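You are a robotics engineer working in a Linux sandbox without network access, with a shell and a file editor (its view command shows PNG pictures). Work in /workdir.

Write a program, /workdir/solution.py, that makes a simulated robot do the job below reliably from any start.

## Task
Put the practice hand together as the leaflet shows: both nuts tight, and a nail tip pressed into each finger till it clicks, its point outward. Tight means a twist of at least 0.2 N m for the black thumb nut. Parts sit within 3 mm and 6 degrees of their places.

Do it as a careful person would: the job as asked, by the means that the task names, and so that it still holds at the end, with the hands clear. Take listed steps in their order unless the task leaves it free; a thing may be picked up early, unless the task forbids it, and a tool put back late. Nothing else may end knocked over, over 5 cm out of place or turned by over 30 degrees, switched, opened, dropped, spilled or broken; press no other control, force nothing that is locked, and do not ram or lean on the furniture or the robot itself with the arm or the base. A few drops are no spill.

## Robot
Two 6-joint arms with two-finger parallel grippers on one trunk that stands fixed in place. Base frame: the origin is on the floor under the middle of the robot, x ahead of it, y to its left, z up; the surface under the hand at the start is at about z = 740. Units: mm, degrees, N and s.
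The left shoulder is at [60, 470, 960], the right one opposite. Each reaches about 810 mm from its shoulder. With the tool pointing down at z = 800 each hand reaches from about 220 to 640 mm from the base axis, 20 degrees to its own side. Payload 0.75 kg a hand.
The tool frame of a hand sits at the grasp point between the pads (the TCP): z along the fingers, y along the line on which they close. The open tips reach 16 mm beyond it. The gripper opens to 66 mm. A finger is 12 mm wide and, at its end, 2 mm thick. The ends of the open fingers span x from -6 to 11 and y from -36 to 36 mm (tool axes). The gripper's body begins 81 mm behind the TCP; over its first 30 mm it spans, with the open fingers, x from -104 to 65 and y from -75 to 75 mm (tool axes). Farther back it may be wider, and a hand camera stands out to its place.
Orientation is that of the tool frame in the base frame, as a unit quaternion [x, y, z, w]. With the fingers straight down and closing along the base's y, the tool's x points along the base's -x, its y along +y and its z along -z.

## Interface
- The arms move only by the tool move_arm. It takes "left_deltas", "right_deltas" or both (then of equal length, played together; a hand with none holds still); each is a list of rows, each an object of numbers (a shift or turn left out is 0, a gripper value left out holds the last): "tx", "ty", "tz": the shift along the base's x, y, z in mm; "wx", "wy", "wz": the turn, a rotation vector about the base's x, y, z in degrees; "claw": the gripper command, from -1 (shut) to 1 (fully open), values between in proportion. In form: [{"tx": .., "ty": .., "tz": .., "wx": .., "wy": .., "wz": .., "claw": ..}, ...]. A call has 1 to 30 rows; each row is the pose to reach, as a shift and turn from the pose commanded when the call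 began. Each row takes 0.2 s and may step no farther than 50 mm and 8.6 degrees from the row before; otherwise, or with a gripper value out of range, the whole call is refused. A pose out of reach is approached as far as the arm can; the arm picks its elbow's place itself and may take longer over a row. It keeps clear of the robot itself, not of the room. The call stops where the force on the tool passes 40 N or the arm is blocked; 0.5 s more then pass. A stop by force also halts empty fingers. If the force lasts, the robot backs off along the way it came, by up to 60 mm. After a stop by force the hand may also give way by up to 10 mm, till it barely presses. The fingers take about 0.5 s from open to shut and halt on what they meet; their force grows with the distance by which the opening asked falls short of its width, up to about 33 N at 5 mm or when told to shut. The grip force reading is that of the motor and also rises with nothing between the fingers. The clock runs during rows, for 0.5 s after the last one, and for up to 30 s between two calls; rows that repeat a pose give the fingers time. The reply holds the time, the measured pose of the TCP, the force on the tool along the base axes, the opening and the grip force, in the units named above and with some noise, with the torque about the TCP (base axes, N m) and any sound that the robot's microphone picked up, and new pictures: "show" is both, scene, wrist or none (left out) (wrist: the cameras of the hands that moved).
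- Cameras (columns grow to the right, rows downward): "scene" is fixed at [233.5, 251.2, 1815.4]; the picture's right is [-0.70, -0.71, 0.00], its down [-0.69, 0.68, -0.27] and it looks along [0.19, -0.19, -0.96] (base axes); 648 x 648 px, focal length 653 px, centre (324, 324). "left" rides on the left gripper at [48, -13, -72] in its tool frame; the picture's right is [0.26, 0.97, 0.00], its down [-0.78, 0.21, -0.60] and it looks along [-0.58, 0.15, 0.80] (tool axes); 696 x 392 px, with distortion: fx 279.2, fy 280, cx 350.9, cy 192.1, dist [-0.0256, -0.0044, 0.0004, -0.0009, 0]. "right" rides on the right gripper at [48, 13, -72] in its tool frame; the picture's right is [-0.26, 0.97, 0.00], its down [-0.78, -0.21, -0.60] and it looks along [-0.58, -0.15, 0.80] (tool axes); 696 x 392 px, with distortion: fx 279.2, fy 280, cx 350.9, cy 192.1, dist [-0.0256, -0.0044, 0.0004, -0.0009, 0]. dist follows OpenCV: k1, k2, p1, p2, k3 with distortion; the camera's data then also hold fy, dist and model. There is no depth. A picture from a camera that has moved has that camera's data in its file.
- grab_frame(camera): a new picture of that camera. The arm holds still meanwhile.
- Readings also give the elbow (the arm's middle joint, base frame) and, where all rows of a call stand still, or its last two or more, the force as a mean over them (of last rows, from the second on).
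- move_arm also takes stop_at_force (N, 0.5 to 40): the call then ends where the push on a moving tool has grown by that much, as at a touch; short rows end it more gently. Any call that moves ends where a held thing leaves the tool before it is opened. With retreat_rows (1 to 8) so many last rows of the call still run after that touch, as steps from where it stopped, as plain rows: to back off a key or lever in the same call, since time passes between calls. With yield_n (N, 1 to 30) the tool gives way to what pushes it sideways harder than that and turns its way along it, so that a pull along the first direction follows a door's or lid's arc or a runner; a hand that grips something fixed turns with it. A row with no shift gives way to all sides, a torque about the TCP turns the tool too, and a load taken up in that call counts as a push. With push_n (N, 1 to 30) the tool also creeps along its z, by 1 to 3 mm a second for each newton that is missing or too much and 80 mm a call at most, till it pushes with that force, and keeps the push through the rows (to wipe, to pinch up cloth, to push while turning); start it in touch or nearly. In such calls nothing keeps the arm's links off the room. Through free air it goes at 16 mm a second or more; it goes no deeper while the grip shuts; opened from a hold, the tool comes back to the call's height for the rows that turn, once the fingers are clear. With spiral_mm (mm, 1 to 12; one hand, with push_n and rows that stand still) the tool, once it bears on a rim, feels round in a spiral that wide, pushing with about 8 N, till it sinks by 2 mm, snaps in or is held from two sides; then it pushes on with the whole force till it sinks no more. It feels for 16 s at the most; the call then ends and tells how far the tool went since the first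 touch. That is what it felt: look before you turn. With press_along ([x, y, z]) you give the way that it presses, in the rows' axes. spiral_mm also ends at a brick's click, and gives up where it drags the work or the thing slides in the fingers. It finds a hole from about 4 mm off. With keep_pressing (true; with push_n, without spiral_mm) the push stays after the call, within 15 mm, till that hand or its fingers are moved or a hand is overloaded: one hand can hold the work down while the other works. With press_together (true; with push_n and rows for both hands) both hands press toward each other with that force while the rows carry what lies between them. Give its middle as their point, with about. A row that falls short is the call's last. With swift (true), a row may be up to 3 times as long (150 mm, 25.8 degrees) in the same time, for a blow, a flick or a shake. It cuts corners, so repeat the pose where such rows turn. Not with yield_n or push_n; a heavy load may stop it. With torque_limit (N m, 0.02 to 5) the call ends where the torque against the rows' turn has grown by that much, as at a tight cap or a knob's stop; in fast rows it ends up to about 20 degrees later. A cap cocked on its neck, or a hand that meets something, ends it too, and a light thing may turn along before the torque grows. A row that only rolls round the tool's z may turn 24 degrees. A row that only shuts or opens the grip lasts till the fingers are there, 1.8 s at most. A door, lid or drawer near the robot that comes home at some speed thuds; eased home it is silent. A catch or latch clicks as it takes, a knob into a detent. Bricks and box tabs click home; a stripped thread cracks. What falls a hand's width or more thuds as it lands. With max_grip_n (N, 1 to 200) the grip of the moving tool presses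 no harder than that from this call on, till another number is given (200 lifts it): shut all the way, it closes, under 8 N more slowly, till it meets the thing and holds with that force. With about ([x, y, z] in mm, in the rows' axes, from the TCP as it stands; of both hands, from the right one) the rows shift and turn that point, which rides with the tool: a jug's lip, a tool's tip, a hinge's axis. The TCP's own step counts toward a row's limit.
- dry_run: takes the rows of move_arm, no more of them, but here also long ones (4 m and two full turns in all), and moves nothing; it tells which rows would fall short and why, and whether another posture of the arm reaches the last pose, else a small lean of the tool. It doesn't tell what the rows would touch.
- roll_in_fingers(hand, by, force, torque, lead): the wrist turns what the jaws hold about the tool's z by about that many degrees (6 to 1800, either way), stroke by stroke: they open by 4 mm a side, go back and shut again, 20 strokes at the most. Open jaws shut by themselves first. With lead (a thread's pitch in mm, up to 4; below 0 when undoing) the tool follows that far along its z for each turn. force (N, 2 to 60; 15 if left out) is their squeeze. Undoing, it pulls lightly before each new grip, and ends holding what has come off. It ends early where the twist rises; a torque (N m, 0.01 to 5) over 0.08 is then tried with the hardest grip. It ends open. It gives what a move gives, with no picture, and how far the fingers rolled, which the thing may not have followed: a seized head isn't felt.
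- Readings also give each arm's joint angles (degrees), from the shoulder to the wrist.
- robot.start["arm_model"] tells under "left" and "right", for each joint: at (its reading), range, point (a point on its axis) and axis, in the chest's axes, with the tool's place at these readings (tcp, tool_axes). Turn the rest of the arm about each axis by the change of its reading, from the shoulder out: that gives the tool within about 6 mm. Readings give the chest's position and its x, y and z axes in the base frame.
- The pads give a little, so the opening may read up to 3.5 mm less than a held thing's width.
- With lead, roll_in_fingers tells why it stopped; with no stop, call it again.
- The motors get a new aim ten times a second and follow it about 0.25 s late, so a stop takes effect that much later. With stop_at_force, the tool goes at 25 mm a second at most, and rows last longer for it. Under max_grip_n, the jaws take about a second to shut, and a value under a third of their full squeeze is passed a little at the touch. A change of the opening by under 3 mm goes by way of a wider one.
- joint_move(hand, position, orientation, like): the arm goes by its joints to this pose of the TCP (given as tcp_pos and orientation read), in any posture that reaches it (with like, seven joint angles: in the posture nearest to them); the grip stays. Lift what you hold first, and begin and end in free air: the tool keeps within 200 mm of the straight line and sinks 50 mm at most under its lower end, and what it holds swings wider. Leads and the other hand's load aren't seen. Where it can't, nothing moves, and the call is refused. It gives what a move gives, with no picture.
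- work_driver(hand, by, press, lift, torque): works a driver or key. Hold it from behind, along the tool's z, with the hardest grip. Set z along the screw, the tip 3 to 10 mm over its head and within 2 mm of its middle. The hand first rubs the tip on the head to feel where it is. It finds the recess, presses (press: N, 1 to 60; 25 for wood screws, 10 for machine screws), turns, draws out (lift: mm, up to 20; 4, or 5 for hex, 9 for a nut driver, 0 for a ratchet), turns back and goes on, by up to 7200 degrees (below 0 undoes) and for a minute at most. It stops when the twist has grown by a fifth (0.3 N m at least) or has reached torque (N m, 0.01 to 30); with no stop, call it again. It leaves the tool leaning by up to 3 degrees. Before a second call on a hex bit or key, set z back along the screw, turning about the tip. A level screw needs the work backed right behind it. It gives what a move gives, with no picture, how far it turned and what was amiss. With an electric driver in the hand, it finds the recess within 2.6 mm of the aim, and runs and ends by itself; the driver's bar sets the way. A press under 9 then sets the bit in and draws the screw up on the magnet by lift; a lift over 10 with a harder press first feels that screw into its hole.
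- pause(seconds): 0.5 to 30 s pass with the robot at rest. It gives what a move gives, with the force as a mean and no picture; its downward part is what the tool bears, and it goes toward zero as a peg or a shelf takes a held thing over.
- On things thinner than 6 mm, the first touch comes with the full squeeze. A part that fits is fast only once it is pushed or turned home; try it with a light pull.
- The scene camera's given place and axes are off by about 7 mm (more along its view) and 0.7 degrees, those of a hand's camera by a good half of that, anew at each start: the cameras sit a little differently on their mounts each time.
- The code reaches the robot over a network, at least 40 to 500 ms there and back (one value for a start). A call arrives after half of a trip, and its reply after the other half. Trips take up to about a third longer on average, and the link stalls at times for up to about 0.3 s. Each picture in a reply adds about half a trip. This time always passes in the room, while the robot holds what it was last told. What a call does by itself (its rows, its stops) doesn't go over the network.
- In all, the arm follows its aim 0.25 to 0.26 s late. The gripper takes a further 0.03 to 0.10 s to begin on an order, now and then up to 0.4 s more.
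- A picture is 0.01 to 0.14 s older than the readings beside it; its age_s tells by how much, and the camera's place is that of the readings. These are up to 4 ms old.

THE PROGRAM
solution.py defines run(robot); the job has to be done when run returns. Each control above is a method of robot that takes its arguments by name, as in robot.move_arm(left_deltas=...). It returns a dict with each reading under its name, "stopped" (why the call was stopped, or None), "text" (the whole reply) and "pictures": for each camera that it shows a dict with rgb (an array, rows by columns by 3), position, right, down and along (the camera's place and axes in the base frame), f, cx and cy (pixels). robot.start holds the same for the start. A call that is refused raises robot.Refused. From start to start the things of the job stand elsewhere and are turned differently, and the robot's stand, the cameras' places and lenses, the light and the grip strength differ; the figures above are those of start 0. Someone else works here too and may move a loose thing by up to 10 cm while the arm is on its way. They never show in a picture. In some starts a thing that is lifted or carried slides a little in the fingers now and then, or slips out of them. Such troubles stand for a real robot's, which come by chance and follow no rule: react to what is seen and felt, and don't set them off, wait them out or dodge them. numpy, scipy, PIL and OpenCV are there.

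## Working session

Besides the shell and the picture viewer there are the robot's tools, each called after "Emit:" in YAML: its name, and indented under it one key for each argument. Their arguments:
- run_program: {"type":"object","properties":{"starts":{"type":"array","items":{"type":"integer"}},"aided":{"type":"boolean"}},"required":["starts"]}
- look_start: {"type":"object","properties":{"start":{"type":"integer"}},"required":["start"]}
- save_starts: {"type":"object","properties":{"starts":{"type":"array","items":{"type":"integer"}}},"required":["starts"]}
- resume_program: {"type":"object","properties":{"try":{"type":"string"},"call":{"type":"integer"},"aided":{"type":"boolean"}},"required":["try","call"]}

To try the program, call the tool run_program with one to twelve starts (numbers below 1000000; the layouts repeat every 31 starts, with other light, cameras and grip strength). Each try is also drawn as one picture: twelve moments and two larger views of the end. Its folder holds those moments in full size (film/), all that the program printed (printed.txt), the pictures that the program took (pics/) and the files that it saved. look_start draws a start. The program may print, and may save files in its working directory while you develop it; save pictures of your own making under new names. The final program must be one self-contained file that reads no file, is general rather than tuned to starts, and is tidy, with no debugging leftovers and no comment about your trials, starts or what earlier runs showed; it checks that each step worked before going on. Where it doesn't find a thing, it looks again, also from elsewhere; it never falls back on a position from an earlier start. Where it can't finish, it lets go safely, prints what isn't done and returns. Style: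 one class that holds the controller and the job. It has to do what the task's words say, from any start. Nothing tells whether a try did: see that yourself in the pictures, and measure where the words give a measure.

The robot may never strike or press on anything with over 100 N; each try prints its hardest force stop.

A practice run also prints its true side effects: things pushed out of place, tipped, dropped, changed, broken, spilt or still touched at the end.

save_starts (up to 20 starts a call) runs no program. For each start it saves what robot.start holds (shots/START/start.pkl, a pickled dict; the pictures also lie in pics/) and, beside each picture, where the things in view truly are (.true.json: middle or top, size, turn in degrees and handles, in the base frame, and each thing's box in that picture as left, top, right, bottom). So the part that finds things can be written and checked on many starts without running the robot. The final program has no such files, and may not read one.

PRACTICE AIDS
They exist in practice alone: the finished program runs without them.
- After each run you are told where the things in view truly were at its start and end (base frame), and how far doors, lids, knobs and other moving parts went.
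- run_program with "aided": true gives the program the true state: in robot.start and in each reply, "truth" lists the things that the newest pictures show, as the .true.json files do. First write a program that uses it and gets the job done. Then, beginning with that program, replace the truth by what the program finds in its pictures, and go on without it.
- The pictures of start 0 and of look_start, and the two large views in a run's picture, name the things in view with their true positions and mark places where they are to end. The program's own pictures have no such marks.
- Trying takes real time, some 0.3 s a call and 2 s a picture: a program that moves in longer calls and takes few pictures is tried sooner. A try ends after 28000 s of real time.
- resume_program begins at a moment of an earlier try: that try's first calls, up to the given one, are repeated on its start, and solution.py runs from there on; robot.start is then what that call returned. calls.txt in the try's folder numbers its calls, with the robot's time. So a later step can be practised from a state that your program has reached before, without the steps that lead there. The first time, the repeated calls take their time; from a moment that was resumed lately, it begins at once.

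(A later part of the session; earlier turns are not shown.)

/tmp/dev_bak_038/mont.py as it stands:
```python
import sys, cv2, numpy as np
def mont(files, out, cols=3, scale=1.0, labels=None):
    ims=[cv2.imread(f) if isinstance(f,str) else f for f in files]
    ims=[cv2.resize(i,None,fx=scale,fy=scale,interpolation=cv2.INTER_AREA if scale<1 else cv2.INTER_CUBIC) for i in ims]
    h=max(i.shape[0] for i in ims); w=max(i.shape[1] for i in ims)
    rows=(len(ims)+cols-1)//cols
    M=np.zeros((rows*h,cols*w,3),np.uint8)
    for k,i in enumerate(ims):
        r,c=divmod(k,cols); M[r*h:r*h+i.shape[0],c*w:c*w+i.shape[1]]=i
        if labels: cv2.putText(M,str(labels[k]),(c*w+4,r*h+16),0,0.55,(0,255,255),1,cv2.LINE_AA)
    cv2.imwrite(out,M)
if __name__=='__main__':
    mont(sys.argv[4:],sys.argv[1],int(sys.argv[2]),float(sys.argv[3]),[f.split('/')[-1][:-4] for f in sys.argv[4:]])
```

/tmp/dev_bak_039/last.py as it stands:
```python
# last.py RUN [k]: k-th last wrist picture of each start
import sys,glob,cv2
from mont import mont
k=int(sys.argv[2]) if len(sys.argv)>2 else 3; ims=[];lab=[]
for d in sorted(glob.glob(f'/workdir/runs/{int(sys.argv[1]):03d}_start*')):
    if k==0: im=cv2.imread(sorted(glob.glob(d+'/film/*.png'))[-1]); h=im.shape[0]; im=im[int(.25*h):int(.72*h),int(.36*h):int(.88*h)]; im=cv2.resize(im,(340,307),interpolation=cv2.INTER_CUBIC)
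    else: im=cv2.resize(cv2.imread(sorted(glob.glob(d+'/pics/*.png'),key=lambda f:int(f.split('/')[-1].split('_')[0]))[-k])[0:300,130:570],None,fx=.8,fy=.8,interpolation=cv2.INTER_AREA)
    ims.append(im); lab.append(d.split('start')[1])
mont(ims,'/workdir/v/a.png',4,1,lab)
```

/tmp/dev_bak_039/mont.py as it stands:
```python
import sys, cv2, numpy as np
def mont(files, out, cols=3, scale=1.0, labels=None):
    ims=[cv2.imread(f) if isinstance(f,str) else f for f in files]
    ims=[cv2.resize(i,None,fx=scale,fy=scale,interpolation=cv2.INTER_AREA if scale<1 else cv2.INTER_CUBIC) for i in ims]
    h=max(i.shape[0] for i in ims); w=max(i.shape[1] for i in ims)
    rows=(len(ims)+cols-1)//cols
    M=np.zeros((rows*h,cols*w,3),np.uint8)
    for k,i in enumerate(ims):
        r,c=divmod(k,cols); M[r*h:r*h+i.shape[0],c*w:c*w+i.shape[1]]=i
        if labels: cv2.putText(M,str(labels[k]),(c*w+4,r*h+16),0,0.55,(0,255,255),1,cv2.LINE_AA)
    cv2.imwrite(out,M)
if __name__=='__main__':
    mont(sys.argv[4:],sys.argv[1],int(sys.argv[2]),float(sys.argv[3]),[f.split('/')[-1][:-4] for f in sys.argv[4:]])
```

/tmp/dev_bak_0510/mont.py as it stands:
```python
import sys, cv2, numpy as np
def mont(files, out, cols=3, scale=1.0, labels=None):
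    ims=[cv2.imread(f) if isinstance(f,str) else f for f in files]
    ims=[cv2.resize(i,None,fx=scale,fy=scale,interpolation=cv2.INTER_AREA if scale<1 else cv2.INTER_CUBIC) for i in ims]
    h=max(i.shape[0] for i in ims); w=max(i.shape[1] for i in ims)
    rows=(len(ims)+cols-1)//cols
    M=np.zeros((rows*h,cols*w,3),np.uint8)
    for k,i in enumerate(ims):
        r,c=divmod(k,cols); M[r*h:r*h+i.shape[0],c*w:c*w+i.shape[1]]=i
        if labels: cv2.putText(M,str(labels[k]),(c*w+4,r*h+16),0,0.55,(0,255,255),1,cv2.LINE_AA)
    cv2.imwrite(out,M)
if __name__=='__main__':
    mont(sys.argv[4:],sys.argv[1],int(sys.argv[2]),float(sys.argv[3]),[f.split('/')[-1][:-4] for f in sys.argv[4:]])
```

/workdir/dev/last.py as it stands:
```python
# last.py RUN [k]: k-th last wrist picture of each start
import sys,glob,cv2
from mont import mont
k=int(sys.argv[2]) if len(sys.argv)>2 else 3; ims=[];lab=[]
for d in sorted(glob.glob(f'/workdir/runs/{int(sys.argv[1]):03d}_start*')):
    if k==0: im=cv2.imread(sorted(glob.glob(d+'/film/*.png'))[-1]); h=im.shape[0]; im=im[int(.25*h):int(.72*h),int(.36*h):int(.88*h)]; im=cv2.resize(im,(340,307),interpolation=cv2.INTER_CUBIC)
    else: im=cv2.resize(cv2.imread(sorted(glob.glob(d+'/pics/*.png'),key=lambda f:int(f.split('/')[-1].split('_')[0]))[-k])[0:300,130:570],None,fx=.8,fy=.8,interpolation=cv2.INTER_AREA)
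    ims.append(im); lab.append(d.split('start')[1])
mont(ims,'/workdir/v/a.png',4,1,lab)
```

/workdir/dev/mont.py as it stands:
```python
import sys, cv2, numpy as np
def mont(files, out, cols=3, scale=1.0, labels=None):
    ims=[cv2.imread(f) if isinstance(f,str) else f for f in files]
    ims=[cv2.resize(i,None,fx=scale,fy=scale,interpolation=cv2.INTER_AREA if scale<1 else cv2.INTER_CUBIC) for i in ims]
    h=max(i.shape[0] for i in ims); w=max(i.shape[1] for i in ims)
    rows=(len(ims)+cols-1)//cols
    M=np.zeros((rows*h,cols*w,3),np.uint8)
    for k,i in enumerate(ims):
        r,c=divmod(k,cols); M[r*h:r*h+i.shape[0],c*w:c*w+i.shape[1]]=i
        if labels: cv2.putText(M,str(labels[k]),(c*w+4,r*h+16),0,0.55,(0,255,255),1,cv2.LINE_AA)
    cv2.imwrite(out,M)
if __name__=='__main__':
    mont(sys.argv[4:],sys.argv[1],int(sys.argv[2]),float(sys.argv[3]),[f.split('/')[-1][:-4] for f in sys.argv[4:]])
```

Emit:
run_program:
  starts: [378,375,403,414,415,416,417,419,423,426,440,408]

```text
start 378: the program ran to its end; ended at 1574 s after 851 calls; force stops 0; side effects: none; picture: runs/041_start378/film.png
truly, at the start (base frame, mm): hand rest middle [461.0, 25.0, 784.0], turned -90.0 degrees; round riser middle [340.0, 155.0, 755.0], turned 59.0 degrees; round riser middle [319.0, 211.0, 755.0], turned -169.0 degrees; finger bolster middle [335.0, 403.0, 760.0], turned -50.0 degrees; palm shell middle [517.0, 205.0, 755.0], turned -90.0 degrees; practice thumb middle [587.0, -241.0, 755.0], turned 3.0 degrees; medium practice finger middle [522.0, -130.0, 755.0], turned -90.0 degrees; medium practice finger middle [450.0, -93.0, 755.0], turned 95.0 degrees; short practice finger middle [279.0, -238.0, 749.0], turned 154.0 degrees;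 domed hand shell middle [512.0, 420.0, 752.0], turned -111.0 degrees; black thumb nut middle [345.0, -353.0, 752.0], turned -42.0 degrees; black thumb nut middle [342.0, -122.0, 752.0], turned 129.0 degrees; red nail tip middle [408.0, -130.0, 757.0], turned -90.0 degrees; red nail tip middle [408.0, -180.0, 757.0], turned -90.0 degrees; red nail tip middle [408.0, -230.0, 757.0], turned -90.0 degrees; red nail tip middle [408.0, -280.0, 757.0], turned -90.0 degrees
truly, at the end (base frame, mm): hand rest middle [400.0, 33.0, 784.0], turned -17.0 degrees; finger bolster middle [385.0, -47.0, 772.0], turned 163.0 degrees; palm shell middle [422.0, 74.0, 785.0], turned -18.0 degrees; practice thumb middle [357.0, 67.0, 795.0], turned -67.0 degrees; medium practice finger middle [353.0, -3.0, 795.0], turned -32.0 degrees; long practice finger middle [378.0, -18.0, 795.0], turned -22.0 degrees; medium practice finger middle [407.0, -22.0, 795.0], turned -12.0 degrees; short practice finger middle [436.0, -23.0, 795.0], turned 1.0 degrees; domed hand shell middle [422.0, 76.0, 801.0], turned -17.0 degrees; black thumb nut middle [417.0, 56.0, 815.0], turned 153.0 degrees; black thumb nut middle [437.0, 119.0, 815.0], turned -160.0 degrees; red nail tip middle [399.0, -61.0, 796.0], turned -12.0 degrees; red nail tip middle [361.0, -61.0, 796.0], turned -22.0 degrees; red nail tip middle [436.0, -55.0, 796.0], turned 1.0 degrees; red nail tip middle [332.0, -37.0, 796.0], turned -32.0 degrees; red nail tip middle [326.0, 54.0, 796.0], turned -67.0 degrees
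The rear nut has been twisted with 0.46 N m.
The front nut has been twisted with 0.43 N m.
The front nut has been twisted with 0.46 N m.
The practice hand is put together.
wall 2061 cpu 106

start 375: the program ran to its end; ended at 1681 s after 920 calls; force stops 0; side effects: none; picture: runs/041_start375/film.png
truly, at the start (base frame, mm): hand rest middle [471.0, 40.0, 784.0], turned -90.0 degrees; round riser middle [297.0, 370.0, 749.0], turned 129.0 degrees; round riser middle [310.0, 244.0, 753.0], turned 142.0 degrees; finger bolster middle [409.0, 417.0, 760.0], turned -84.0 degrees; palm shell middle [526.0, 221.0, 755.0], turned -90.0 degrees; practice thumb middle [313.0, -102.0, 754.0], turned -65.0 degrees; medium practice finger middle [596.0, -99.0, 755.0], turned 73.0 degrees; long practice finger middle [606.0, -349.0, 755.0], turned 177.0 degrees; medium practice finger middle [323.0, -358.0, 755.0], turned -39.0 degrees; short practice finger middle [564.0, -218.0, 755.0], turned -146.0 degrees; domed hand shell middle [522.0, 408.0, 753.0], turned -165.0 degrees; black thumb nut middle [402.0, -447.0, 746.0], turned -58.0 degrees; black thumb nut middle [319.0, -38.0, 752.0], turned -131.0 degrees; red nail tip middle [419.0, -115.0, 757.0], turned -90.0 degrees; red nail tip middle [419.0, -165.0, 757.0], turned -90.0 degrees; red nail tip middle [420.0, -215.0, 757.0], turned -90.0 degrees
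truly, at the end (base frame, mm): hand rest middle [383.0, 69.0, 784.0], turned -5.0 degrees; finger bolster middle [387.0, -14.0, 772.0], turned 175.0 degrees; palm shell middle [397.0, 113.0, 785.0], turned -6.0 degrees; practice thumb middle [335.0, 91.0, 795.0], turned -54.0 degrees; medium practice finger middle [402.0, 17.0, 795.0], turned 1.0 degrees; long practice finger middle [372.0, 13.0, 795.0], turned -11.0 degrees; medium practice finger middle [346.0, 23.0, 795.0], turned -19.0 degrees; short practice finger middle [430.0, 21.0, 795.0], turned 13.0 degrees; domed hand shell middle [397.0, 113.0, 801.0], turned -5.0 degrees; black thumb nut middle [395.0, 95.0, 815.0], turned 115.0 degrees; black thumb nut middle [401.0, 161.0, 815.0], turned -53.0 degrees; red nail tip middle [403.0, -23.0, 797.0], turned 0.0 degrees; red nail tip middle [437.0, -11.0, 796.0], turned 13.0 degrees; red nail tip middle [364.0, -32.0, 796.0], turned -11.0 degrees; red nail tip middle [332.0, -14.0, 797.0], turned -21.0 degrees; red nail tip middle [307.0, 71.0, 797.0], turned -53.0 degrees
Setback at 382 s: the riser is not where it was
The rear nut has been twisted with 0.57 N m.
The front nut has been twisted with 0.44 N m.
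The front nut has been twisted with 0.52 N m.
The practice hand is put together.
wall 2225 cpu 121

start 403: the program ran to its end; ended at 1635 s after 756 calls; force stops 0; side effects: none; picture: runs/041_start403/film.png
truly, at the start (base frame, mm): hand rest middle [461.0, 25.0, 784.0], turned -90.0 degrees; round riser middle [294.0, 133.0, 749.0], turned -126.0 degrees; round riser middle [286.0, -86.0, 749.0], turned 83.0 degrees; finger bolster middle [320.0, 371.0, 760.0], turned 64.0 degrees; palm shell middle [517.0, 205.0, 755.0], turned -90.0 degrees; practice thumb middle [553.0, -327.0, 755.0], turned -65.0 degrees; medium practice finger middle [578.0, -139.0, 755.0], turned 74.0 degrees; long practice finger middle [334.0, -429.0, 749.0], turned 116.0 degrees; medium practice finger middle [498.0, -90.0, 755.0], turned 93.0 degrees; short practice finger middle [583.0, -422.0, 749.0], turned -153.0 degrees; domed hand shell middle [547.0, 370.0, 753.0], turned -133.0 degrees; black thumb nut middle [616.0, -235.0, 747.0], turned 127.0 degrees; black thumb nut middle [561.0, -264.0, 752.0], turned 22.0 degrees; red nail tip middle [408.0, -130.0, 757.0], turned -90.0 degrees; red nail tip middle [408.0, -180.0, 757.0], turned -90.0 degrees; red nail tip middle [408.0, -230.0, 757.0], turned -90.0 degrees
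truly, at the end (base frame, mm): hand rest middle [376.0, 60.0, 784.0], turned -18.0 degrees; finger bolster middle [360.0, -21.0, 772.0], turned -18.0 degrees; palm shell middle [399.0, 100.0, 785.0], turned -19.0 degrees; practice thumb middle [334.0, 93.0, 795.0], turned -67.0 degrees; medium practice finger middle [382.0, 4.0, 795.0], turned -12.0 degrees; long practice finger middle [353.0, 8.0, 795.0], turned -23.0 degrees; medium practice finger middle [330.0, 23.0, 795.0], turned -31.0 degrees; short practice finger middle [411.0, 3.0, 795.0], turned -1.0 degrees; domed hand shell middle [399.0, 101.0, 801.0], turned -18.0 degrees; black thumb nut middle [394.0, 82.0, 815.0], turned 154.0 degrees; black thumb nut middle [414.0, 145.0, 815.0], turned 71.0 degrees; red nail tip middle [374.0, -35.0, 796.0], turned -13.0 degrees; red nail tip middle [410.0, -30.0, 796.0], turned 0.0 degrees; red nail tip middle [335.0, -33.0, 796.0], turned -25.0 degrees; red nail tip middle [310.0, -11.0, 796.0], turned -31.0 degrees; red nail tip middle [303.0, 80.0, 797.0], turned -67.0 degrees
The rear nut has been twisted with 0.43 N m.
The front nut has been twisted with 0.46 N m.
The practice hand is put together.
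wall 2072 cpu 103

start 414: the program ran to its end; ended at 1447 s after 819 calls; force stops 0; side effects: none; picture: runs/041_start414/film.png
truly, at the start (base frame, mm): hand rest middle [461.0, 25.0, 784.0], turned -90.0 degrees; round riser middle [285.0, 201.0, 749.0], turned 105.0 degrees; round riser middle [527.0, 485.0, 749.0], turned -147.0 degrees; finger bolster middle [364.0, 382.0, 760.0], turned -36.0 degrees; palm shell middle [554.0, 204.0, 755.0], turned 67.0 degrees; practice thumb middle [600.0, -154.0, 755.0], turned -64.0 degrees; medium practice finger middle [328.0, -128.0, 755.0], turned 88.0 degrees; long practice finger middle [617.0, -346.0, 753.0], turned -158.0 degrees; medium practice finger middle [484.0, -162.0, 755.0], turned 54.0 degrees; short practice finger middle [455.0, -90.0, 755.0], turned 92.0 degrees; domed hand shell middle [517.0, 340.0, 753.0], turned -90.0 degrees; black thumb nut middle [332.0, 149.0, 752.0], turned 21.0 degrees; black thumb nut middle [333.0, -339.0, 752.0], turned -95.0 degrees; red nail tip middle [408.0, -130.0, 757.0], turned -90.0 degrees; red nail tip middle [408.0, -180.0, 757.0], turned -90.0 degrees; red nail tip middle [408.0, -230.0, 757.0], turned -90.0 degrees
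truly, at the end (base frame, mm): hand rest middle [379.0, 31.0, 784.0], turned 4.0 degrees; finger bolster middle [395.0, -50.0, 772.0], turned -176.0 degrees; palm shell middle [385.0, 78.0, 785.0], turned 3.0 degrees; practice thumb middle [327.0, 48.0, 795.0], turned -47.0 degrees; medium practice finger middle [406.0, -18.0, 795.0], turned 10.0 degrees; long practice finger middle [377.0, -25.0, 795.0], turned 0.0 degrees; medium practice finger middle [348.0, -20.0, 795.0], turned -11.0 degrees; short practice finger middle [433.0, -8.0, 795.0], turned 22.0 degrees; domed hand shell middle [386.0, 78.0, 801.0], turned 4.0 degrees; black thumb nut middle [383.0, 124.0, 815.0], turned -80.0 degrees; black thumb nut middle [387.0, 58.0, 815.0], turned 69.0 degrees; red nail tip middle [446.0, -39.0, 796.0], turned 24.0 degrees; red nail tip middle [377.0, -71.0, 796.0], turned 0.0 degrees; red nail tip middle [302.0, 24.0, 797.0], turned -47.0 degrees; red nail tip middle [341.0, -59.0, 796.0], turned -11.0 degrees; red nail tip middle [412.0, -57.0, 796.0], turned 10.0 degrees
The rear nut has been twisted with 0.51 N m.
The front nut has been twisted with 0.47 N m.
The practice hand is put together.
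wall 1968 cpu 111

start 415: the program ran to its end; ended at 1462 s after 792 calls; force stops 0; side effects: none; picture: runs/041_start415/film.png
truly, at the start (base frame, mm): hand rest middle [523.0, -42.0, 784.0], turned -89.0 degrees; round riser middle [328.0, -28.0, 749.0], turned -4.0 degrees; round riser middle [426.0, -178.0, 755.0], turned 88.0 degrees; finger bolster middle [400.0, 314.0, 760.0], turned 46.0 degrees; palm shell middle [514.0, 146.0, 755.0], turned -82.0 degrees; practice thumb middle [414.0, -271.0, 755.0], turned -154.0 degrees; medium practice finger middle [589.0, -175.0, 755.0], turned -110.0 degrees; long practice finger middle [450.0, -483.0, 749.0], turned 59.0 degrees; medium practice finger middle [645.0, -366.0, 755.0], turned -135.0 degrees; short practice finger middle [526.0, -288.0, 755.0], turned 16.0 degrees; domed hand shell middle [567.0, 348.0, 753.0], turned -36.0 degrees; black thumb nut middle [320.0, -104.0, 746.0], turned 85.0 degrees; black thumb nut middle [349.0, -164.0, 746.0], turned -45.0 degrees; red nail tip middle [473.0, -198.0, 757.0], turned -89.0 degrees; red nail tip middle [474.0, -248.0, 757.0], turned -89.0 degrees; red nail tip middle [475.0, -298.0, 757.0], turned -89.0 degrees
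truly, at the end (base frame, mm): hand rest middle [439.0, 27.0, 784.0], turned -17.0 degrees; finger bolster middle [425.0, -54.0, 772.0], turned 163.0 degrees; palm shell middle [462.0, 69.0, 785.0], turned -16.0 degrees; practice thumb middle [397.0, 59.0, 795.0], turned -66.0 degrees; medium practice finger middle [448.0, -27.0, 795.0], turned -13.0 degrees; long practice finger middle [420.0, -25.0, 795.0], turned -21.0 degrees; medium practice finger middle [395.0, -11.0, 795.0], turned -31.0 degrees; short practice finger middle [477.0, -28.0, 795.0], turned -1.0 degrees; domed hand shell middle [462.0, 68.0, 801.0], turned -17.0 degrees; black thumb nut middle [476.0, 113.0, 815.0], turned 83.0 degrees; black thumb nut middle [456.0, 50.0, 815.0], turned 152.0 degrees; red nail tip middle [476.0, -62.0, 796.0], turned -1.0 degrees; red nail tip middle [403.0, -67.0, 796.0], turned -23.0 degrees; red nail tip middle [366.0, 44.0, 797.0], turned -66.0 degrees; red nail tip middle [439.0, -66.0, 796.0], turned -13.0 degrees; red nail tip middle [374.0, -45.0, 796.0], turned -32.0 degrees
Setback at 414 s: the bolster slipped out of the jaws
Setback at 445 s: the bolster is not properly in the jaws
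Setback at 455 s: the bolster is not where it was
Setback at 509 s: the bolster is not where it was
Setback at 777 s: the medium finger is not where it was
The rear nut has been twisted with 0.44 N m.
The front nut has been twisted with 0.55 N m.
The practice hand is put together.
wall 1840 cpu 132

start 416: the program ran to its end; ended at 1299 s after 773 calls; force stops 0; side effects: none; picture: runs/041_start416/film.png
truly, at the start (base frame, mm): hand rest middle [461.0, 25.0, 784.0], turned -90.0 degrees; round riser middle [279.0, 274.0, 749.0], turned -85.0 degrees; round riser middle [333.0, 231.0, 755.0], turned -4.0 degrees; finger bolster middle [327.0, 364.0, 760.0], turned 167.0 degrees; palm shell middle [517.0, 205.0, 755.0], turned -90.0 degrees; practice thumb middle [536.0, -138.0, 755.0], turned -75.0 degrees; medium practice finger middle [282.0, 11.0, 752.0], turned -41.0 degrees; long practice finger middle [517.0, -337.0, 755.0], turned 84.0 degrees; medium practice finger middle [591.0, -203.0, 755.0], turned -105.0 degrees; short practice finger middle [359.0, -386.0, 753.0], turned -180.0 degrees; domed hand shell middle [521.0, 383.0, 753.0], turned 80.0 degrees; black thumb nut middle [283.0, -220.0, 746.0], turned 113.0 degrees; black thumb nut middle [545.0, -423.0, 746.0], turned -115.0 degrees; red nail tip middle [408.0, -130.0, 757.0], turned -90.0 degrees; red nail tip middle [408.0, -180.0, 757.0], turned -90.0 degrees; red nail tip middle [408.0, -230.0, 757.0], turned -90.0 degrees
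truly, at the end (base frame, mm): hand rest middle [356.0, 38.0, 784.0], turned -9.0 degrees; finger bolster middle [354.0, -44.0, 772.0], turned -9.0 degrees; palm shell middle [373.0, 81.0, 785.0], turned -10.0 degrees; practice thumb middle [309.0, 64.0, 795.0], turned -60.0 degrees; medium practice finger middle [316.0, -6.0, 795.0], turned -22.0 degrees; long practice finger middle [342.0, -17.0, 795.0], turned -13.0 degrees; medium practice finger middle [370.0, -16.0, 795.0], turned -5.0 degrees; short practice finger middle [399.0, -13.0, 795.0], turned 8.0 degrees; domed hand shell middle [373.0, 82.0, 801.0], turned -9.0 degrees; black thumb nut middle [381.0, 128.0, 815.0], turned -45.0 degrees; black thumb nut middle [370.0, 63.0, 815.0], turned 114.0 degrees; red nail tip middle [301.0, -42.0, 798.0], turned -23.0 degrees; red nail tip middle [367.0, -56.0, 796.0], turned -6.0 degrees; red nail tip middle [280.0, 47.0, 797.0], turned -59.0 degrees; red nail tip middle [332.0, -61.0, 796.0], turned -14.0 degrees; red nail tip middle [404.0, -46.0, 796.0], turned 9.0 degrees
The rear nut has been twisted with 0.48 N m.
The front nut has been twisted with 0.45 N m.
Setback at 1118 s: the nail is not properly in the jaws
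The practice hand is put together.
wall 1719 cpu 106

start 417: the program ran to its end; ended at 1574 s after 810 calls; force stops 0; side effects: none; picture: runs/041_start417/film.png
truly, at the start (base frame, mm): hand rest middle [461.0, -25.0, 784.0], turned -90.0 degrees; round riser middle [506.0, 228.0, 755.0], turned 179.0 degrees; round riser middle [396.0, 367.0, 753.0], turned -117.0 degrees; finger bolster middle [296.0, 237.0, 759.0], turned 78.0 degrees; palm shell middle [517.0, 155.0, 755.0], turned -90.0 degrees; practice thumb middle [524.0, -498.0, 749.0], turned -73.0 degrees; medium practice finger middle [603.0, -403.0, 755.0], turned -76.0 degrees; long practice finger middle [285.0, -194.0, 749.0], turned -9.0 degrees; medium practice finger middle [591.0, -316.0, 755.0], turned -134.0 degrees; short practice finger middle [491.0, -325.0, 755.0], turned 59.0 degrees; domed hand shell middle [538.0, 372.0, 752.0], turned 57.0 degrees; black thumb nut middle [298.0, 82.0, 747.0], turned -43.0 degrees; black thumb nut middle [369.0, -469.0, 746.0], turned -10.0 degrees; red nail tip middle [408.0, -180.0, 757.0], turned -90.0 degrees; red nail tip middle [408.0, -230.0, 757.0], turned -90.0 degrees; red nail tip middle [408.0, -280.0, 757.0], turned -90.0 degrees
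truly, at the end (base frame, mm): hand rest middle [375.0, 28.0, 784.0], turned -8.0 degrees; finger bolster middle [373.0, -54.0, 772.0], turned -9.0 degrees; palm shell middle [391.0, 72.0, 785.0], turned -9.0 degrees; practice thumb middle [328.0, 54.0, 795.0], turned -57.0 degrees; medium practice finger middle [334.0, -15.0, 795.0], turned -23.0 degrees; long practice finger middle [360.0, -26.0, 795.0], turned -14.0 degrees; medium practice finger middle [390.0, -25.0, 795.0], turned -3.0 degrees; short practice finger middle [418.0, -22.0, 795.0], turned 8.0 degrees; domed hand shell middle [391.0, 72.0, 801.0], turned -9.0 degrees; black thumb nut middle [398.0, 118.0, 815.0], turned -86.0 degrees; black thumb nut middle [388.0, 53.0, 815.0], turned 166.0 degrees; red nail tip middle [423.0, -55.0, 796.0], turned 9.0 degrees; red nail tip middle [349.0, -70.0, 796.0], turned -15.0 degrees; red nail tip middle [388.0, -65.0, 797.0], turned -4.0 degrees; red nail tip middle [318.0, -51.0, 796.0], turned -25.0 degrees; red nail tip middle [299.0, 35.0, 796.0], turned -59.0 degrees
The rear nut has been twisted with 0.50 N m.
The front nut has been twisted with 0.53 N m.
The practice hand is put together.
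wall 2003 cpu 106

start 419: the program ran to its end; ended at 1496 s after 844 calls; force stops 0; side effects: none; picture: runs/041_start419/film.png
truly, at the start (base frame, mm): hand rest middle [380.0, -30.0, 784.0], turned 87.0 degrees; round riser middle [624.0, 48.0, 749.0], turned -66.0 degrees; round riser middle [304.0, 184.0, 754.0], turned 91.0 degrees; finger bolster middle [329.0, 333.0, 760.0], turned -5.0 degrees; palm shell middle [534.0, 154.0, 755.0], turned 83.0 degrees; practice thumb middle [621.0, -180.0, 749.0], turned 1.0 degrees; medium practice finger middle [493.0, -218.0, 755.0], turned 76.0 degrees; long practice finger middle [489.0, -512.0, 749.0], turned -163.0 degrees; medium practice finger middle [521.0, -309.0, 755.0], turned 100.0 degrees; short practice finger middle [324.0, -393.0, 755.0], turned -170.0 degrees; domed hand shell middle [517.0, 290.0, 753.0], turned -90.0 degrees; black thumb nut middle [283.0, -314.0, 746.0], turned -41.0 degrees; black thumb nut middle [349.0, -175.0, 752.0], turned 87.0 degrees; red nail tip middle [408.0, -180.0, 757.0], turned -90.0 degrees; red nail tip middle [408.0, -230.0, 757.0], turned -90.0 degrees; red nail tip middle [408.0, -280.0, 757.0], turned -90.0 degrees
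truly, at the end (base frame, mm): hand rest middle [368.0, 7.0, 784.0], turned 1.0 degrees; finger bolster middle [378.0, -74.0, 772.0], turned -180.0 degrees; palm shell middle [377.0, 53.0, 785.0], turned 0.0 degrees; practice thumb middle [317.0, 26.0, 795.0], turned -50.0 degrees; medium practice finger middle [336.0, -42.0, 795.0], turned -13.0 degrees; long practice finger middle [363.0, -49.0, 795.0], turned -4.0 degrees; medium practice finger middle [392.0, -43.0, 795.0], turned 6.0 degrees; short practice finger middle [419.0, -35.0, 795.0], turned 18.0 degrees; domed hand shell middle [377.0, 54.0, 801.0], turned 0.0 degrees; black thumb nut middle [378.0, 35.0, 815.0], turned 157.0 degrees; black thumb nut middle [377.0, 101.0, 815.0], turned -60.0 degrees; red nail tip middle [429.0, -67.0, 796.0], turned 17.0 degrees; red nail tip middle [360.0, -95.0, 796.0], turned -5.0 degrees; red nail tip middle [327.0, -81.0, 796.0], turned -15.0 degrees; red nail tip middle [291.0, 4.0, 797.0], turned -51.0 degrees; red nail tip middle [397.0, -82.0, 796.0], turned 6.0 degrees
Setback at 374 s: the riser is out of reach
The rear nut has been twisted with 0.44 N m.
The front nut has been twisted with 0.43 N m.
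The practice hand is put together.
wall 1938 cpu 135

start 423: the program ran to its end; ended at 1471 s after 773 calls; force stops 0; side effects: none; picture: runs/041_start423/film.png
truly, at the start (base frame, mm): hand rest middle [461.0, 25.0, 784.0], turned -90.0 degrees; round riser middle [291.0, 97.0, 749.0], turned 28.0 degrees; round riser middle [270.0, 171.0, 749.0], turned 15.0 degrees; finger bolster middle [315.0, 360.0, 760.0], turned -99.0 degrees; palm shell middle [517.0, 205.0, 755.0], turned -90.0 degrees; practice thumb middle [622.0, -268.0, 749.0], turned -176.0 degrees; medium practice finger middle [475.0, -443.0, 749.0], turned -58.0 degrees; long practice finger middle [556.0, -124.0, 755.0], turned 99.0 degrees; medium practice finger middle [615.0, -362.0, 754.0], turned -126.0 degrees; short practice finger middle [334.0, -282.0, 755.0], turned 70.0 degrees; domed hand shell middle [480.0, 381.0, 753.0], turned 129.0 degrees; black thumb nut middle [334.0, -385.0, 746.0], turned 58.0 degrees; black thumb nut middle [321.0, -112.0, 752.0], turned -17.0 degrees; red nail tip middle [408.0, -130.0, 757.0], turned -90.0 degrees; red nail tip middle [408.0, -180.0, 757.0], turned -90.0 degrees; red nail tip middle [408.0, -230.0, 757.0], turned -90.0 degrees
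truly, at the end (base frame, mm): hand rest middle [384.0, 53.0, 784.0], turned -6.0 degrees; finger bolster middle [386.0, -30.0, 772.0], turned 174.0 degrees; palm shell middle [398.0, 98.0, 785.0], turned -5.0 degrees; practice thumb middle [336.0, 77.0, 795.0], turned -55.0 degrees; medium practice finger middle [347.0, 8.0, 795.0], turned -20.0 degrees; long practice finger middle [374.0, -2.0, 795.0], turned -9.0 degrees; medium practice finger middle [403.0, 1.0, 795.0], turned 0.0 degrees; short practice finger middle [431.0, 6.0, 795.0], turned 11.0 degrees; domed hand shell middle [398.0, 99.0, 801.0], turned -6.0 degrees; black thumb nut middle [396.0, 79.0, 815.0], turned 170.0 degrees; black thumb nut middle [403.0, 145.0, 815.0], turned -84.0 degrees; red nail tip middle [437.0, -26.0, 797.0], turned 11.0 degrees; red nail tip middle [367.0, -47.0, 797.0], turned -11.0 degrees; red nail tip middle [333.0, -30.0, 797.0], turned -22.0 degrees; red nail tip middle [403.0, -38.0, 796.0], turned 0.0 degrees; red nail tip middle [308.0, 57.0, 798.0], turned -55.0 degrees
The rear nut has been twisted with 0.44 N m.
The front nut has been twisted with 0.43 N m.
The practice hand is put together.
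wall 1900 cpu 104

start 426: the program ran to its end; ended at 1330 s after 738 calls; force stops 0; side effects: none; picture: runs/041_start426/film.png
truly, at the start (base frame, mm): hand rest middle [423.0, 22.0, 784.0], turned 3.0 degrees; round riser middle [626.0, 259.0, 749.0], turned 120.0 degrees; round riser middle [420.0, 321.0, 755.0], turned -6.0 degrees; finger bolster middle [359.0, 213.0, 760.0], turned 164.0 degrees; palm shell middle [517.0, 205.0, 755.0], turned -90.0 degrees; practice thumb middle [572.0, -443.0, 749.0], turned 1.0 degrees; medium practice finger middle [591.0, -57.0, 755.0], turned 168.0 degrees; long practice finger middle [499.0, -368.0, 755.0], turned -29.0 degrees; medium practice finger middle [522.0, -234.0, 755.0], turned -90.0 degrees; short practice finger middle [297.0, -182.0, 752.0], turned 168.0 degrees; domed hand shell middle [603.0, 361.0, 753.0], turned -93.0 degrees; black thumb nut middle [601.0, -154.0, 752.0], turned 77.0 degrees; black thumb nut middle [299.0, 39.0, 747.0], turned 2.0 degrees; red nail tip middle [408.0, -130.0, 757.0], turned -90.0 degrees; red nail tip middle [408.0, -180.0, 757.0], turned -90.0 degrees; red nail tip middle [408.0, -230.0, 757.0], turned -90.0 degrees
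truly, at the end (base frame, mm): hand rest middle [368.0, 12.0, 784.0], turned 4.0 degrees; round riser middle [371.0, 106.0, 767.0], turned -34.0 degrees; finger bolster middle [383.0, -68.0, 772.0], turned 4.0 degrees; palm shell middle [374.0, 59.0, 785.0], turned 3.0 degrees; practice thumb middle [316.0, 29.0, 795.0], turned -46.0 degrees; medium practice finger middle [394.0, -35.0, 795.0], turned 9.0 degrees; long practice finger middle [365.0, -43.0, 795.0], turned -2.0 degrees; medium practice finger middle [338.0, -38.0, 795.0], turned -10.0 degrees; short practice finger middle [421.0, -26.0, 795.0], turned 21.0 degrees; domed hand shell middle [375.0, 59.0, 801.0], turned 4.0 degrees; black thumb nut middle [376.0, 40.0, 815.0], turned 73.0 degrees; black thumb nut middle [371.0, 106.0, 815.0], turned -67.0 degrees; red nail tip middle [433.0, -57.0, 796.0], turned 21.0 degrees; red nail tip middle [401.0, -74.0, 796.0], turned 7.0 degrees; red nail tip middle [364.0, -89.0, 797.0], turned -2.0 degrees; red nail tip middle [330.0, -77.0, 797.0], turned -11.0 degrees
The rear nut has been twisted with 0.48 N m.
The front nut has been twisted with 0.44 N m.
The practice hand is put together.
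wall 1859 cpu 98

start 440: the program ran to its end; ended at 1473 s after 802 calls; force stops 0; side effects: none; picture: runs/041_start440/film.png
truly, at the start (base frame, mm): hand rest middle [461.0, 25.0, 784.0], turned -90.0 degrees; round riser middle [340.0, 155.0, 755.0], turned 59.0 degrees; round riser middle [319.0, 211.0, 755.0], turned -169.0 degrees; finger bolster middle [335.0, 403.0, 760.0], turned -50.0 degrees; palm shell middle [517.0, 205.0, 755.0], turned -90.0 degrees; practice thumb middle [587.0, -241.0, 755.0], turned 3.0 degrees; medium practice finger middle [522.0, -130.0, 755.0], turned -90.0 degrees; long practice finger middle [469.0, -439.0, 749.0], turned -144.0 degrees; medium practice finger middle [450.0, -93.0, 755.0], turned 95.0 degrees; short practice finger middle [279.0, -238.0, 749.0], turned 154.0 degrees; domed hand shell middle [512.0, 420.0, 752.0], turned -111.0 degrees; black thumb nut middle [345.0, -353.0, 752.0], turned -42.0 degrees; black thumb nut middle [342.0, -122.0, 752.0], turned 129.0 degrees; red nail tip middle [408.0, -130.0, 757.0], turned -90.0 degrees; red nail tip middle [408.0, -180.0, 757.0], turned -90.0 degrees; red nail tip middle [408.0, -230.0, 757.0], turned -90.0 degrees
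truly, at the end (base frame, mm): hand rest middle [394.0, 34.0, 784.0], turned -19.0 degrees; finger bolster middle [377.0, -46.0, 772.0], turned 162.0 degrees; palm shell middle [417.0, 74.0, 785.0], turned -20.0 degrees; practice thumb middle [352.0, 68.0, 795.0], turned -68.0 degrees; medium practice finger middle [347.0, -2.0, 795.0], turned -32.0 degrees; long practice finger middle [370.0, -17.0, 795.0], turned -24.0 degrees; medium practice finger middle [399.0, -21.0, 795.0], turned -14.0 degrees; short practice finger middle [427.0, -23.0, 795.0], turned -3.0 degrees; domed hand shell middle [418.0, 75.0, 801.0], turned -18.0 degrees; black thumb nut middle [412.0, 56.0, 815.0], turned 120.0 degrees; black thumb nut middle [433.0, 119.0, 815.0], turned 152.0 degrees; red nail tip middle [426.0, -57.0, 796.0], turned -4.0 degrees; red nail tip middle [326.0, -36.0, 796.0], turned -33.0 degrees; red nail tip middle [320.0, 55.0, 798.0], turned -69.0 degrees; red nail tip middle [351.0, -59.0, 796.0], turned -24.0 degrees; red nail tip middle [390.0, -60.0, 796.0], turned -14.0 degrees
Setback at 163 s: the palm is not where it was
Setback at 1014 s: stopped in row 8 (left hand): the held thing left the tool; the commanded pose is now the measured one
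The rear nut has been twisted with 0.50 N m.
The front nut has been twisted with 0.43 N m.
The practice hand is put together.
wall 1927 cpu 106

start 408: the program ran to its end; ended at 1708 s after 895 calls; force stops 0; side effects: none; picture: runs/041_start408/film.png
truly, at the start (base frame, mm): hand rest middle [504.0, -40.0, 784.0], turned 86.0 degrees; round riser middle [339.0, 80.0, 755.0], turned 15.0 degrees; round riser middle [279.0, 233.0, 749.0], turned -94.0 degrees; finger bolster middle [332.0, 266.0, 760.0], turned 92.0 degrees; palm shell middle [517.0, 155.0, 755.0], turned -90.0 degrees; practice thumb middle [509.0, -501.0, 749.0], turned 71.0 degrees; medium practice finger middle [560.0, -180.0, 755.0], turned 84.0 degrees; long practice finger middle [564.0, -406.0, 755.0], turned 103.0 degrees; medium practice finger middle [518.0, -288.0, 755.0], turned 172.0 degrees; short practice finger middle [294.0, -166.0, 753.0], turned 147.0 degrees; domed hand shell middle [511.0, 337.0, 753.0], turned 12.0 degrees; black thumb nut middle [614.0, -255.0, 750.0], turned 65.0 degrees; black thumb nut middle [325.0, -263.0, 752.0], turned 161.0 degrees; red nail tip middle [408.0, -180.0, 757.0], turned -90.0 degrees; red nail tip middle [408.0, -230.0, 757.0], turned -90.0 degrees; red nail tip middle [408.0, -280.0, 757.0], turned -90.0 degrees
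truly, at the end (base frame, mm): hand rest middle [370.0, -5.0, 784.0], turned 30.0 degrees; finger bolster middle [419.0, -71.0, 772.0], turned -150.0 degrees; palm shell middle [355.0, 40.0, 785.0], turned 30.0 degrees; practice thumb middle [318.0, -14.0, 795.0], turned -19.0 degrees; medium practice finger middle [366.0, -64.0, 795.0], turned 16.0 degrees; long practice finger middle [394.0, -55.0, 795.0], turned 27.0 degrees; medium practice finger middle [416.0, -35.0, 795.0], turned 37.0 degrees; short practice finger middle [436.0, -16.0, 795.0], turned 48.0 degrees; domed hand shell middle [356.0, 41.0, 801.0], turned 30.0 degrees; black thumb nut middle [365.0, 24.0, 815.0], turned 56.0 degrees; black thumb nut middle [332.0, 81.0, 815.0], turned -70.0 degrees; red nail tip middle [460.0, -38.0, 797.0], turned 47.0 degrees; red nail tip middle [440.0, -67.0, 797.0], turned 37.0 degrees; red nail tip middle [415.0, -96.0, 796.0], turned 27.0 degrees; red nail tip middle [378.0, -102.0, 796.0], turned 18.0 degrees; red nail tip middle [306.0, -46.0, 796.0], turned -19.0 degrees
Setback at 526 s: the palm slipped out of the jaws
Setback at 708 s: the long finger slipped out of the jaws
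Setback at 848 s: the short finger is not on its seat
The rear nut has been twisted with 0.40 N m.
The front nut has been twisted with 0.45 N m.
The practice hand is put together.
wall 2236 cpu 112
```

```bash
cd /workdir/dev; for d in ../runs/041_*; do echo -n "$(basename $d) snaps $(grep -c 'snap' $d/trace.txt) pop $(grep -c 'pop' $d/trace.txt) push $(grep -c ' push 3 ' $d/trace.txt) "; grep -o "heard.*" $d/trace.txt | grep -v snap | sort | uniq -c | tr '\n' ' '; grep -o "NOTE nut.*" $d/trace.txt | sed -E 's/NOTE nut \[[^ ]+ [^ ]+ ([^] ]+).*/\1/' | tr '\n' ' '; echo; done; python3 last.py 41 3; grep -n -B12 -A12 "left the tool" ../runs/041_start440/trace.txt | sed -E 's/^(.* track [^]]*\]) \[.*/\1/' | cut -c1-140 | head -40
```

```text
041_start375 snaps 5 pop 0 push 0 1.05 3.49 0.89 
041_start378 snaps 5 pop 0 push 0 1.15 3.57 -0.06 
041_start403 snaps 5 pop 0 push 0 0.49 2.17 
041_start408 snaps 5 pop 0 push 1 0.77 2.8 
041_start414 snaps 5 pop 0 push 0 1.09 0.94 
041_start415 snaps 5 pop 0 push 0 0.13 2.62 
041_start416 snaps 5 pop 0 push 0 2.77 2.25 
041_start417 snaps 5 pop 0 push 0 0.85 0.45 
041_start419 snaps 5 pop 0 push 0 1.65 0.07 
041_start423 snaps 5 pop 0 push 0 1.61 1.53 
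041_start426 snaps 5 pop 0 push 0 1.32 1.45 
041_start440 snaps 5 pop 0 push 0 0.47 -0.01 
284-[485 892] track rest 0.99 130 [-0.03 0.33 0.16 0.01 0.01 0.13]
285-[485 892] final 0.97 [-0.57 0.22 -1.03 0.05 0.21 0.03]
286-[487 897] track rest 0.88 95 [-0.81 0.29 -0.16 -0.04 0.01 0.05]
287-[492 903] approach [1.6 -1.8 -8.9] [0.9 -0.6 -2.1] [0.2 0.3 0.2] [0.2 -0.1 0.3]
288-[495 911] stroke [4.73 -7.83 -24.36] 150.0 [-0.2, 0.04, 0.05] 23.2 False
289-[500 924] stroke [0.3 1.5 -0.58] 150.0 [0.14, -0.18, 0.03] 24.9 False
290-[505 938] stroke [0.06 1.53 -0.9] 150.0 [0.09, 0.04, 0.09] 23.2 False
291-[510 951] stroke [0.6 0.64 -0.81] 151.0 [0.01, -0.09, 0.07] 24.1 False
292-[515 964] stroke [1.13 0.47 -0.64] 151.0 [0.06, -0.07, 0.06] 24.9 False
293-[520 978] stroke [1.21 0.94 -1.07] 151.0 [0.02, -0.01, 0.08] 23.0 False
294-[525 991] stroke [0.25 0.5 -1.15] 150.0 [0.17, -0.02, 0.06] 24.1 False
295-[530 1004] stroke [-0.38 0.51 -1.25] 150.0 [-0.07, -0.15, 0.16] 23.2 False
296:[535 1014] TROUBLE stopped in row 8 (left hand): the held thing left the tool; the commanded pose is now the measured one
297-[540 1022] track rest 0.94 99 [1.94 0.27 -0.01 0.01 0.11 0.2]
298-[545 1028] approach [2.7 1.7 -7.] [1.1 0.7 -2.] [0.5 0.2 -0.7] [-0. 0.1 -0.1]
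299-[548 1032] stroke [10.2 -5.84 -23.32] -129.0 [0.08, 0.12, -0.26] 23.0 True
300-[555 1039] approach [2.9 0.2 -7.4] [0.9 0.3 -2.7] [0.5 0.4 -0.6] [0.1 -0. 0.1]
301-[560 1045] TIGHT [0. 0.12 0.12 0.5] 0.06 23.5 28.3
302-[564 1050] track nut 1.04 142 [0.61 -0.02 -5. 0.02 0.04 -0.13]
303-[564 1050] NOTE nut [0.05 0.19 0.47]
304-[564 1050] MOVE front nut 1.1 right [0. 0. 6.] [-3. 25. 15.] [412. 52.2 807.7 -109.2 0.1] 
305-[568 1061] track nut 0.96 117 [0.69 0.17 -0.46 0.05 0.08 2.26]
306-[572 1066] approach [2.5 0.4 -7.5] [1.4 0.2 -2.4] [-0.9 0.2 -0.4] [-0. 0.1 -0.1]
307-[573 1068] closed 24.4 28.2 [-1.13 -0.13 -0.43 0. 0.13 -0.17]
308-[576 1075] track nut 1.06 113 [-0.06 -0.45 -0.45 0.5 -0.01 0.4]
```

View /workdir/v/a.png

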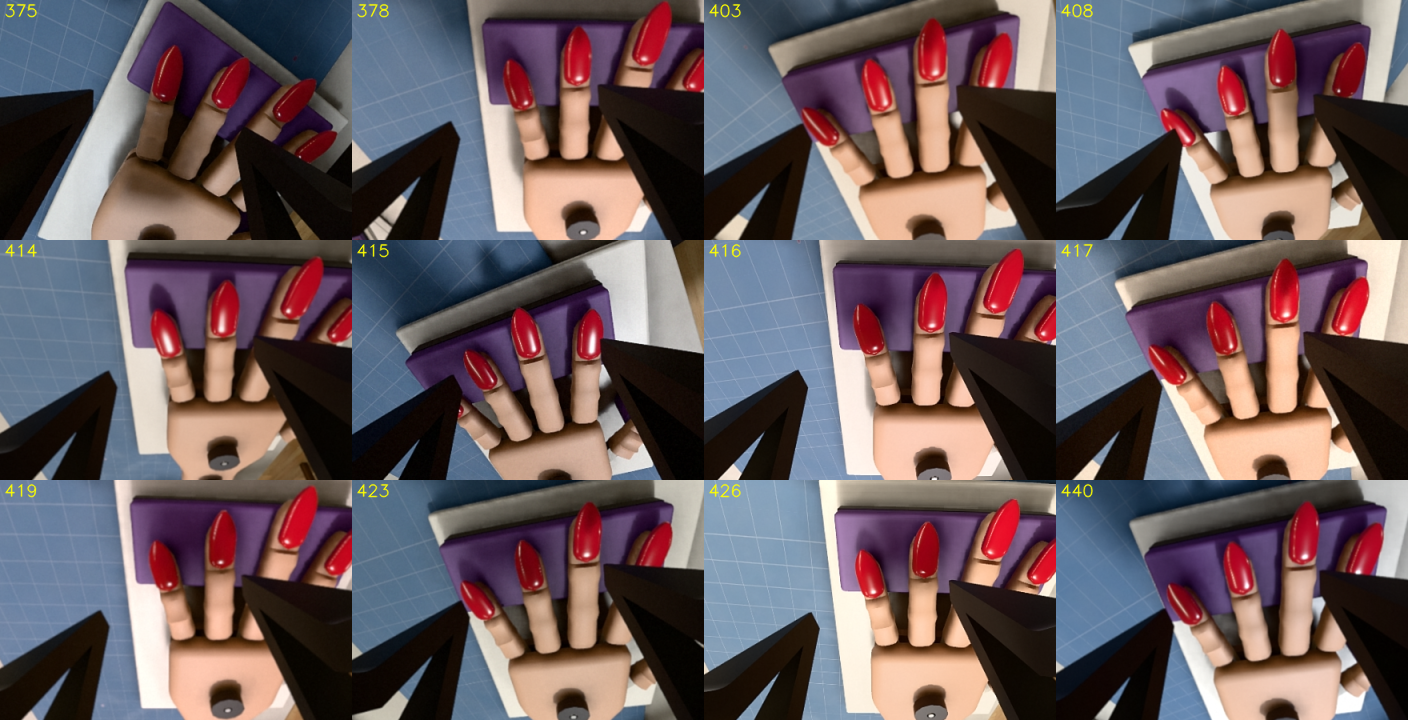

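```bash
cd /workdir/dev; f(){ sed -E 's/^(.* track [^]]*\]) \[.*/\1/' | cut -c1-135; }; grep -B10 -A8 "out of reach" ../runs/041_start419/trace.txt | f; echo; grep -B12 -A8 "not on its seat" ../runs/041_start408/trace.txt | f; echo; grep -B3 -A8 "not properly" ../runs/041_start416/trace.txt | f; echo; grep -A16 "bolster slipped" ../runs/041_start415/trace.txt | f
```

```text
[160 354] track rest 0.97 145 [0.18 -0.04 0.01 0.03 0.05 -0.06]
[164 359] approach [2.3 1.4 -6.4] [2.5 0.8 -1.8] [0.2 -0.6 -1.1] [-1.6 -0.1 0.1] [0.3 -0. -0.3]
[165 360] enter [1.88 -1.31 64.04] [-2.8 3.3 1.9]
[166 361] press 3 [1.88 -1.31 64.04] -> [-0.83 0.34 61.6] [-0.3 0.4 2.] 26.4
[167 362] press 3.5 [-0.83 0.34 61.6] -> [-0.33 0.64 58.9] [1. -1.4 2.4] 26.4
[169 364] track riser 0.95 137 [-0.13 -0.17 -0.05 -0.79 0.35 -0.14]
[169 364] in [-0.44 0.28 56.15] [-0.58 0.79 0.29] [-1. 1.1 1.7] 26.4
[170 368] seated [-0.31 -0.06 0.48]
[175 374] track rest 0.95 178 [-0.16 0.09 -0.09 0.07 0.03 -0.]
[175 374] final 0.95 [-0.22 0.26 0.03 -0.26 -0.1 -0.02]
[175 374] TROUBLE the riser is out of reach
[218 482] found riser 0.89 [273.1 221.1 740.4 -1.6 0.1] 1.0
[218 482] MOVE front riser 0.0 left [0. 0. 8.] [0. 0. -75.] [374.4 27.2 757.8 14.2 0.1] 
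[221 494] track riser 0.93 159 [0.11 -0.98 -0.08 0.08 -0.23 -0.67]
[225 499] approach [1.7 -0.8 -7.5] [0.6 0.3 -2.5] [0.3 0.5 -0.4] [0.1 0.3 0.]
[226 500] closed 26.9 33.0 [0.01 0.47 -0.34 0.15 0.2 -0.01]
[229 506] track riser 0.94 159 [-0.01 -0.5 -0.98 -0.2 -0.18 -0.09]
[229 506] crept [0.12 -0.26 1.31]
[229 506] track rest 0.96 154 [0.33 -0.3 -0.12 -0.05 -0.13 0.06]

[418 822] closed 11.9 23.9 [0.14 0.29 -0.69 -0.18 0.08 0.08]
[421 830] track short finger 0.84 123 [0.77 -0.45 -0.18 0.31 0.3 0.33]
[421 830] crept [-1.2 0.01 0.44]
[421 830] track palm 0.8 109 [-1.19 -0.82 -0.13 0.02 -0. -0.66]
[426 836] approach [3. 1.1 -5.5] [1.1 1. -2.4] [0.5 -0. -1.1] [0.2 -0.1 -1.2] [-0. -0.5 -0.3] [0.2 -0. -0.1]
[427 837] enter [0.11 0.49 7.42] [-5.9 -7.7 1.9]
[428 839] press 3 [0.11 0.49 7.42] -> [-0.22 0.1 4.24] [3. 2.8 1.6] 11.9
[430 841] track short finger 0.89 123 [-0.07 -0.15 0.05 -0.13 0.08 0.05]
[430 841] in [-0.04 0.04 0.25] [-0.21 0.14 -0.05] [4.7 5.9 4.5] 11.9
[430 841] seated [-0.04 0.04 0.25]
[435 848] track rest 0.94 112 [1.32 1.29 -0.12 -0.06 0.07 0.96]
[435 848] final 0.41 [-0.92 -1.34 0.85 0.27 0.04 1.77]
[435 848] TROUBLE the short finger is not on its seat
[443 867] found short finger 0.88 [432. -18.9 787. -44.1 2.1] 0.94
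[443 867] MOVE little finger 1.2 left [-30.25 0. 3.5] [0. -10. 0.] [434.3 -16.5 785. -42.9 0.4] 
[446 880] track short finger 0.92 182 [-0.16 0.41 -0.38 0.93 0.3 0.01]
[451 887] approach [2.2 -0.6 -7.] [2. -1.4 -2.6] [0.9 -1.8 -1.4] [0.8 -0.5 0.2] [-0.1 0.1 -0.7]
[452 888] closed 11.9 24.1 [0.08 -0.32 0.02 -0.01 0.15 -0.63]
[455 893] track short finger 0.77 116 [0.24 -0.44 -0.03 -0.15 0.25 0.12]
[455 893] crept [-0.73 -0.21 0.09]
[455 893] track palm 0.82 101 [-0.85 -1. 0.04 0.09 -0.03 -0.93]

[638 1110] track nail 1.0 85 [0.66 -0.25 -0.5 -0.12 0.34 -0.25]
[645 1117] approach [4.3 -0.2 -7.1] [1.1 0. -2.6] [-0.4 0.3 -1.4] [-0.4 1.6 1.6] [-0.6 1.2 1.6] [0.2 0.1 -0.3]
[646 1118] closed 12.3 33.0 [-0.5 -1.32 1.69 0.19 0.12 -0.27]
[646 1118] TROUBLE the nail is not properly in the jaws
[654 1133] found nail 0.97 [415.4 -322.8 757.9 178.2 1.6] 0.89
[654 1133] MOVE nail of the middle finger 1.0 right [0.8 0. 0.25] [0. 0. 180.] [333.1 -50.3 795.6 -102.9 0.6] 
[656 1141] track nail 0.99 84 [0.74 0.13 -0.5 -0.09 0.45 0.21]
[661 1147] approach [3. -0.5 -7.2] [0.6 -0.3 -2.4] [0. -0.1 -1.1] [-0.2 -0.1 -0.7] [0.1 0.1 -0.2]
[662 1148] closed 12.7 33.4 [-0.69 -0.24 -0.68 -0.16 0.07 -0.3]
[665 1154] track nail 0.95 75 [0.05 0.5 0.01 0.14 -0.27 0.03]
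[665 1154] crept [0.22 0.06 0.67]
[665 1154] track long finger 0.88 112 [-0.25 0.33 -0.03 0.08 -0.05 -1.07]

[207 414] TROUBLE the bolster slipped out of the jaws
[216 431] found bolster 0.94 [398.1 315.8 745.5 66.7 0.7] 1.0
[216 431] MOVE bolster 1.5 left [0. 0. 14.] [-39. 0. 176.] [422.7 -56.9 757.7 -17.2 0.1] 
[218 440] track bolster 0.98 116 [-0.12 -0.18 -0.65 0.32 0.39 -0.09]
[221 444] approach [-3.5 -3. -13.3] [-2.2 -0.8 -0.4] [0.6 0.8 -0.7]
[222 445] closed 27.3 32.6 [-0.87 0.46 1.18 0.52 0.72 -0.65]
[222 445] TROUBLE the bolster is not properly in the jaws
[224 448] MOVE bolster 1.7 left [22. 0. 14.] [0. 25. 0.] [422.7 -56.9 757.7 162.8 0.1] 
[226 455] track bolster 0.21 119 [-0.84 -8.4 -0.06 0.03 -0.08 7.25]
[226 455] TROUBLE the bolster is not where it was
[240 498] found bolster 0.76 [417. 331.5 772.5 162.5 99.4] 0.97
[240 498] MOVE bolster 1.6 left [20. 8. 14.] [0. -127. -127.] [458.6 253.4 761.1 121.7 42.] relay
[242 509] track bolster 0.54 127 [0.24 -0.56 -0.42 0.34 0.88 0.05]
[242 509] TROUBLE the bolster is not where it was
[250 525] found bolster 0.67 [416.9 331.4 772.5 162.5 99.6] 0.98
[250 525] MOVE bolster 1.8 left [0. 8. 14.] [16. -119. -119.] [459.4 228.4 761.1 -28.3 42.] relay
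[252 537] track bolster 0.62 122 [-0.1 -0.17 -0.24 -0.39 0.89 0.21]
```

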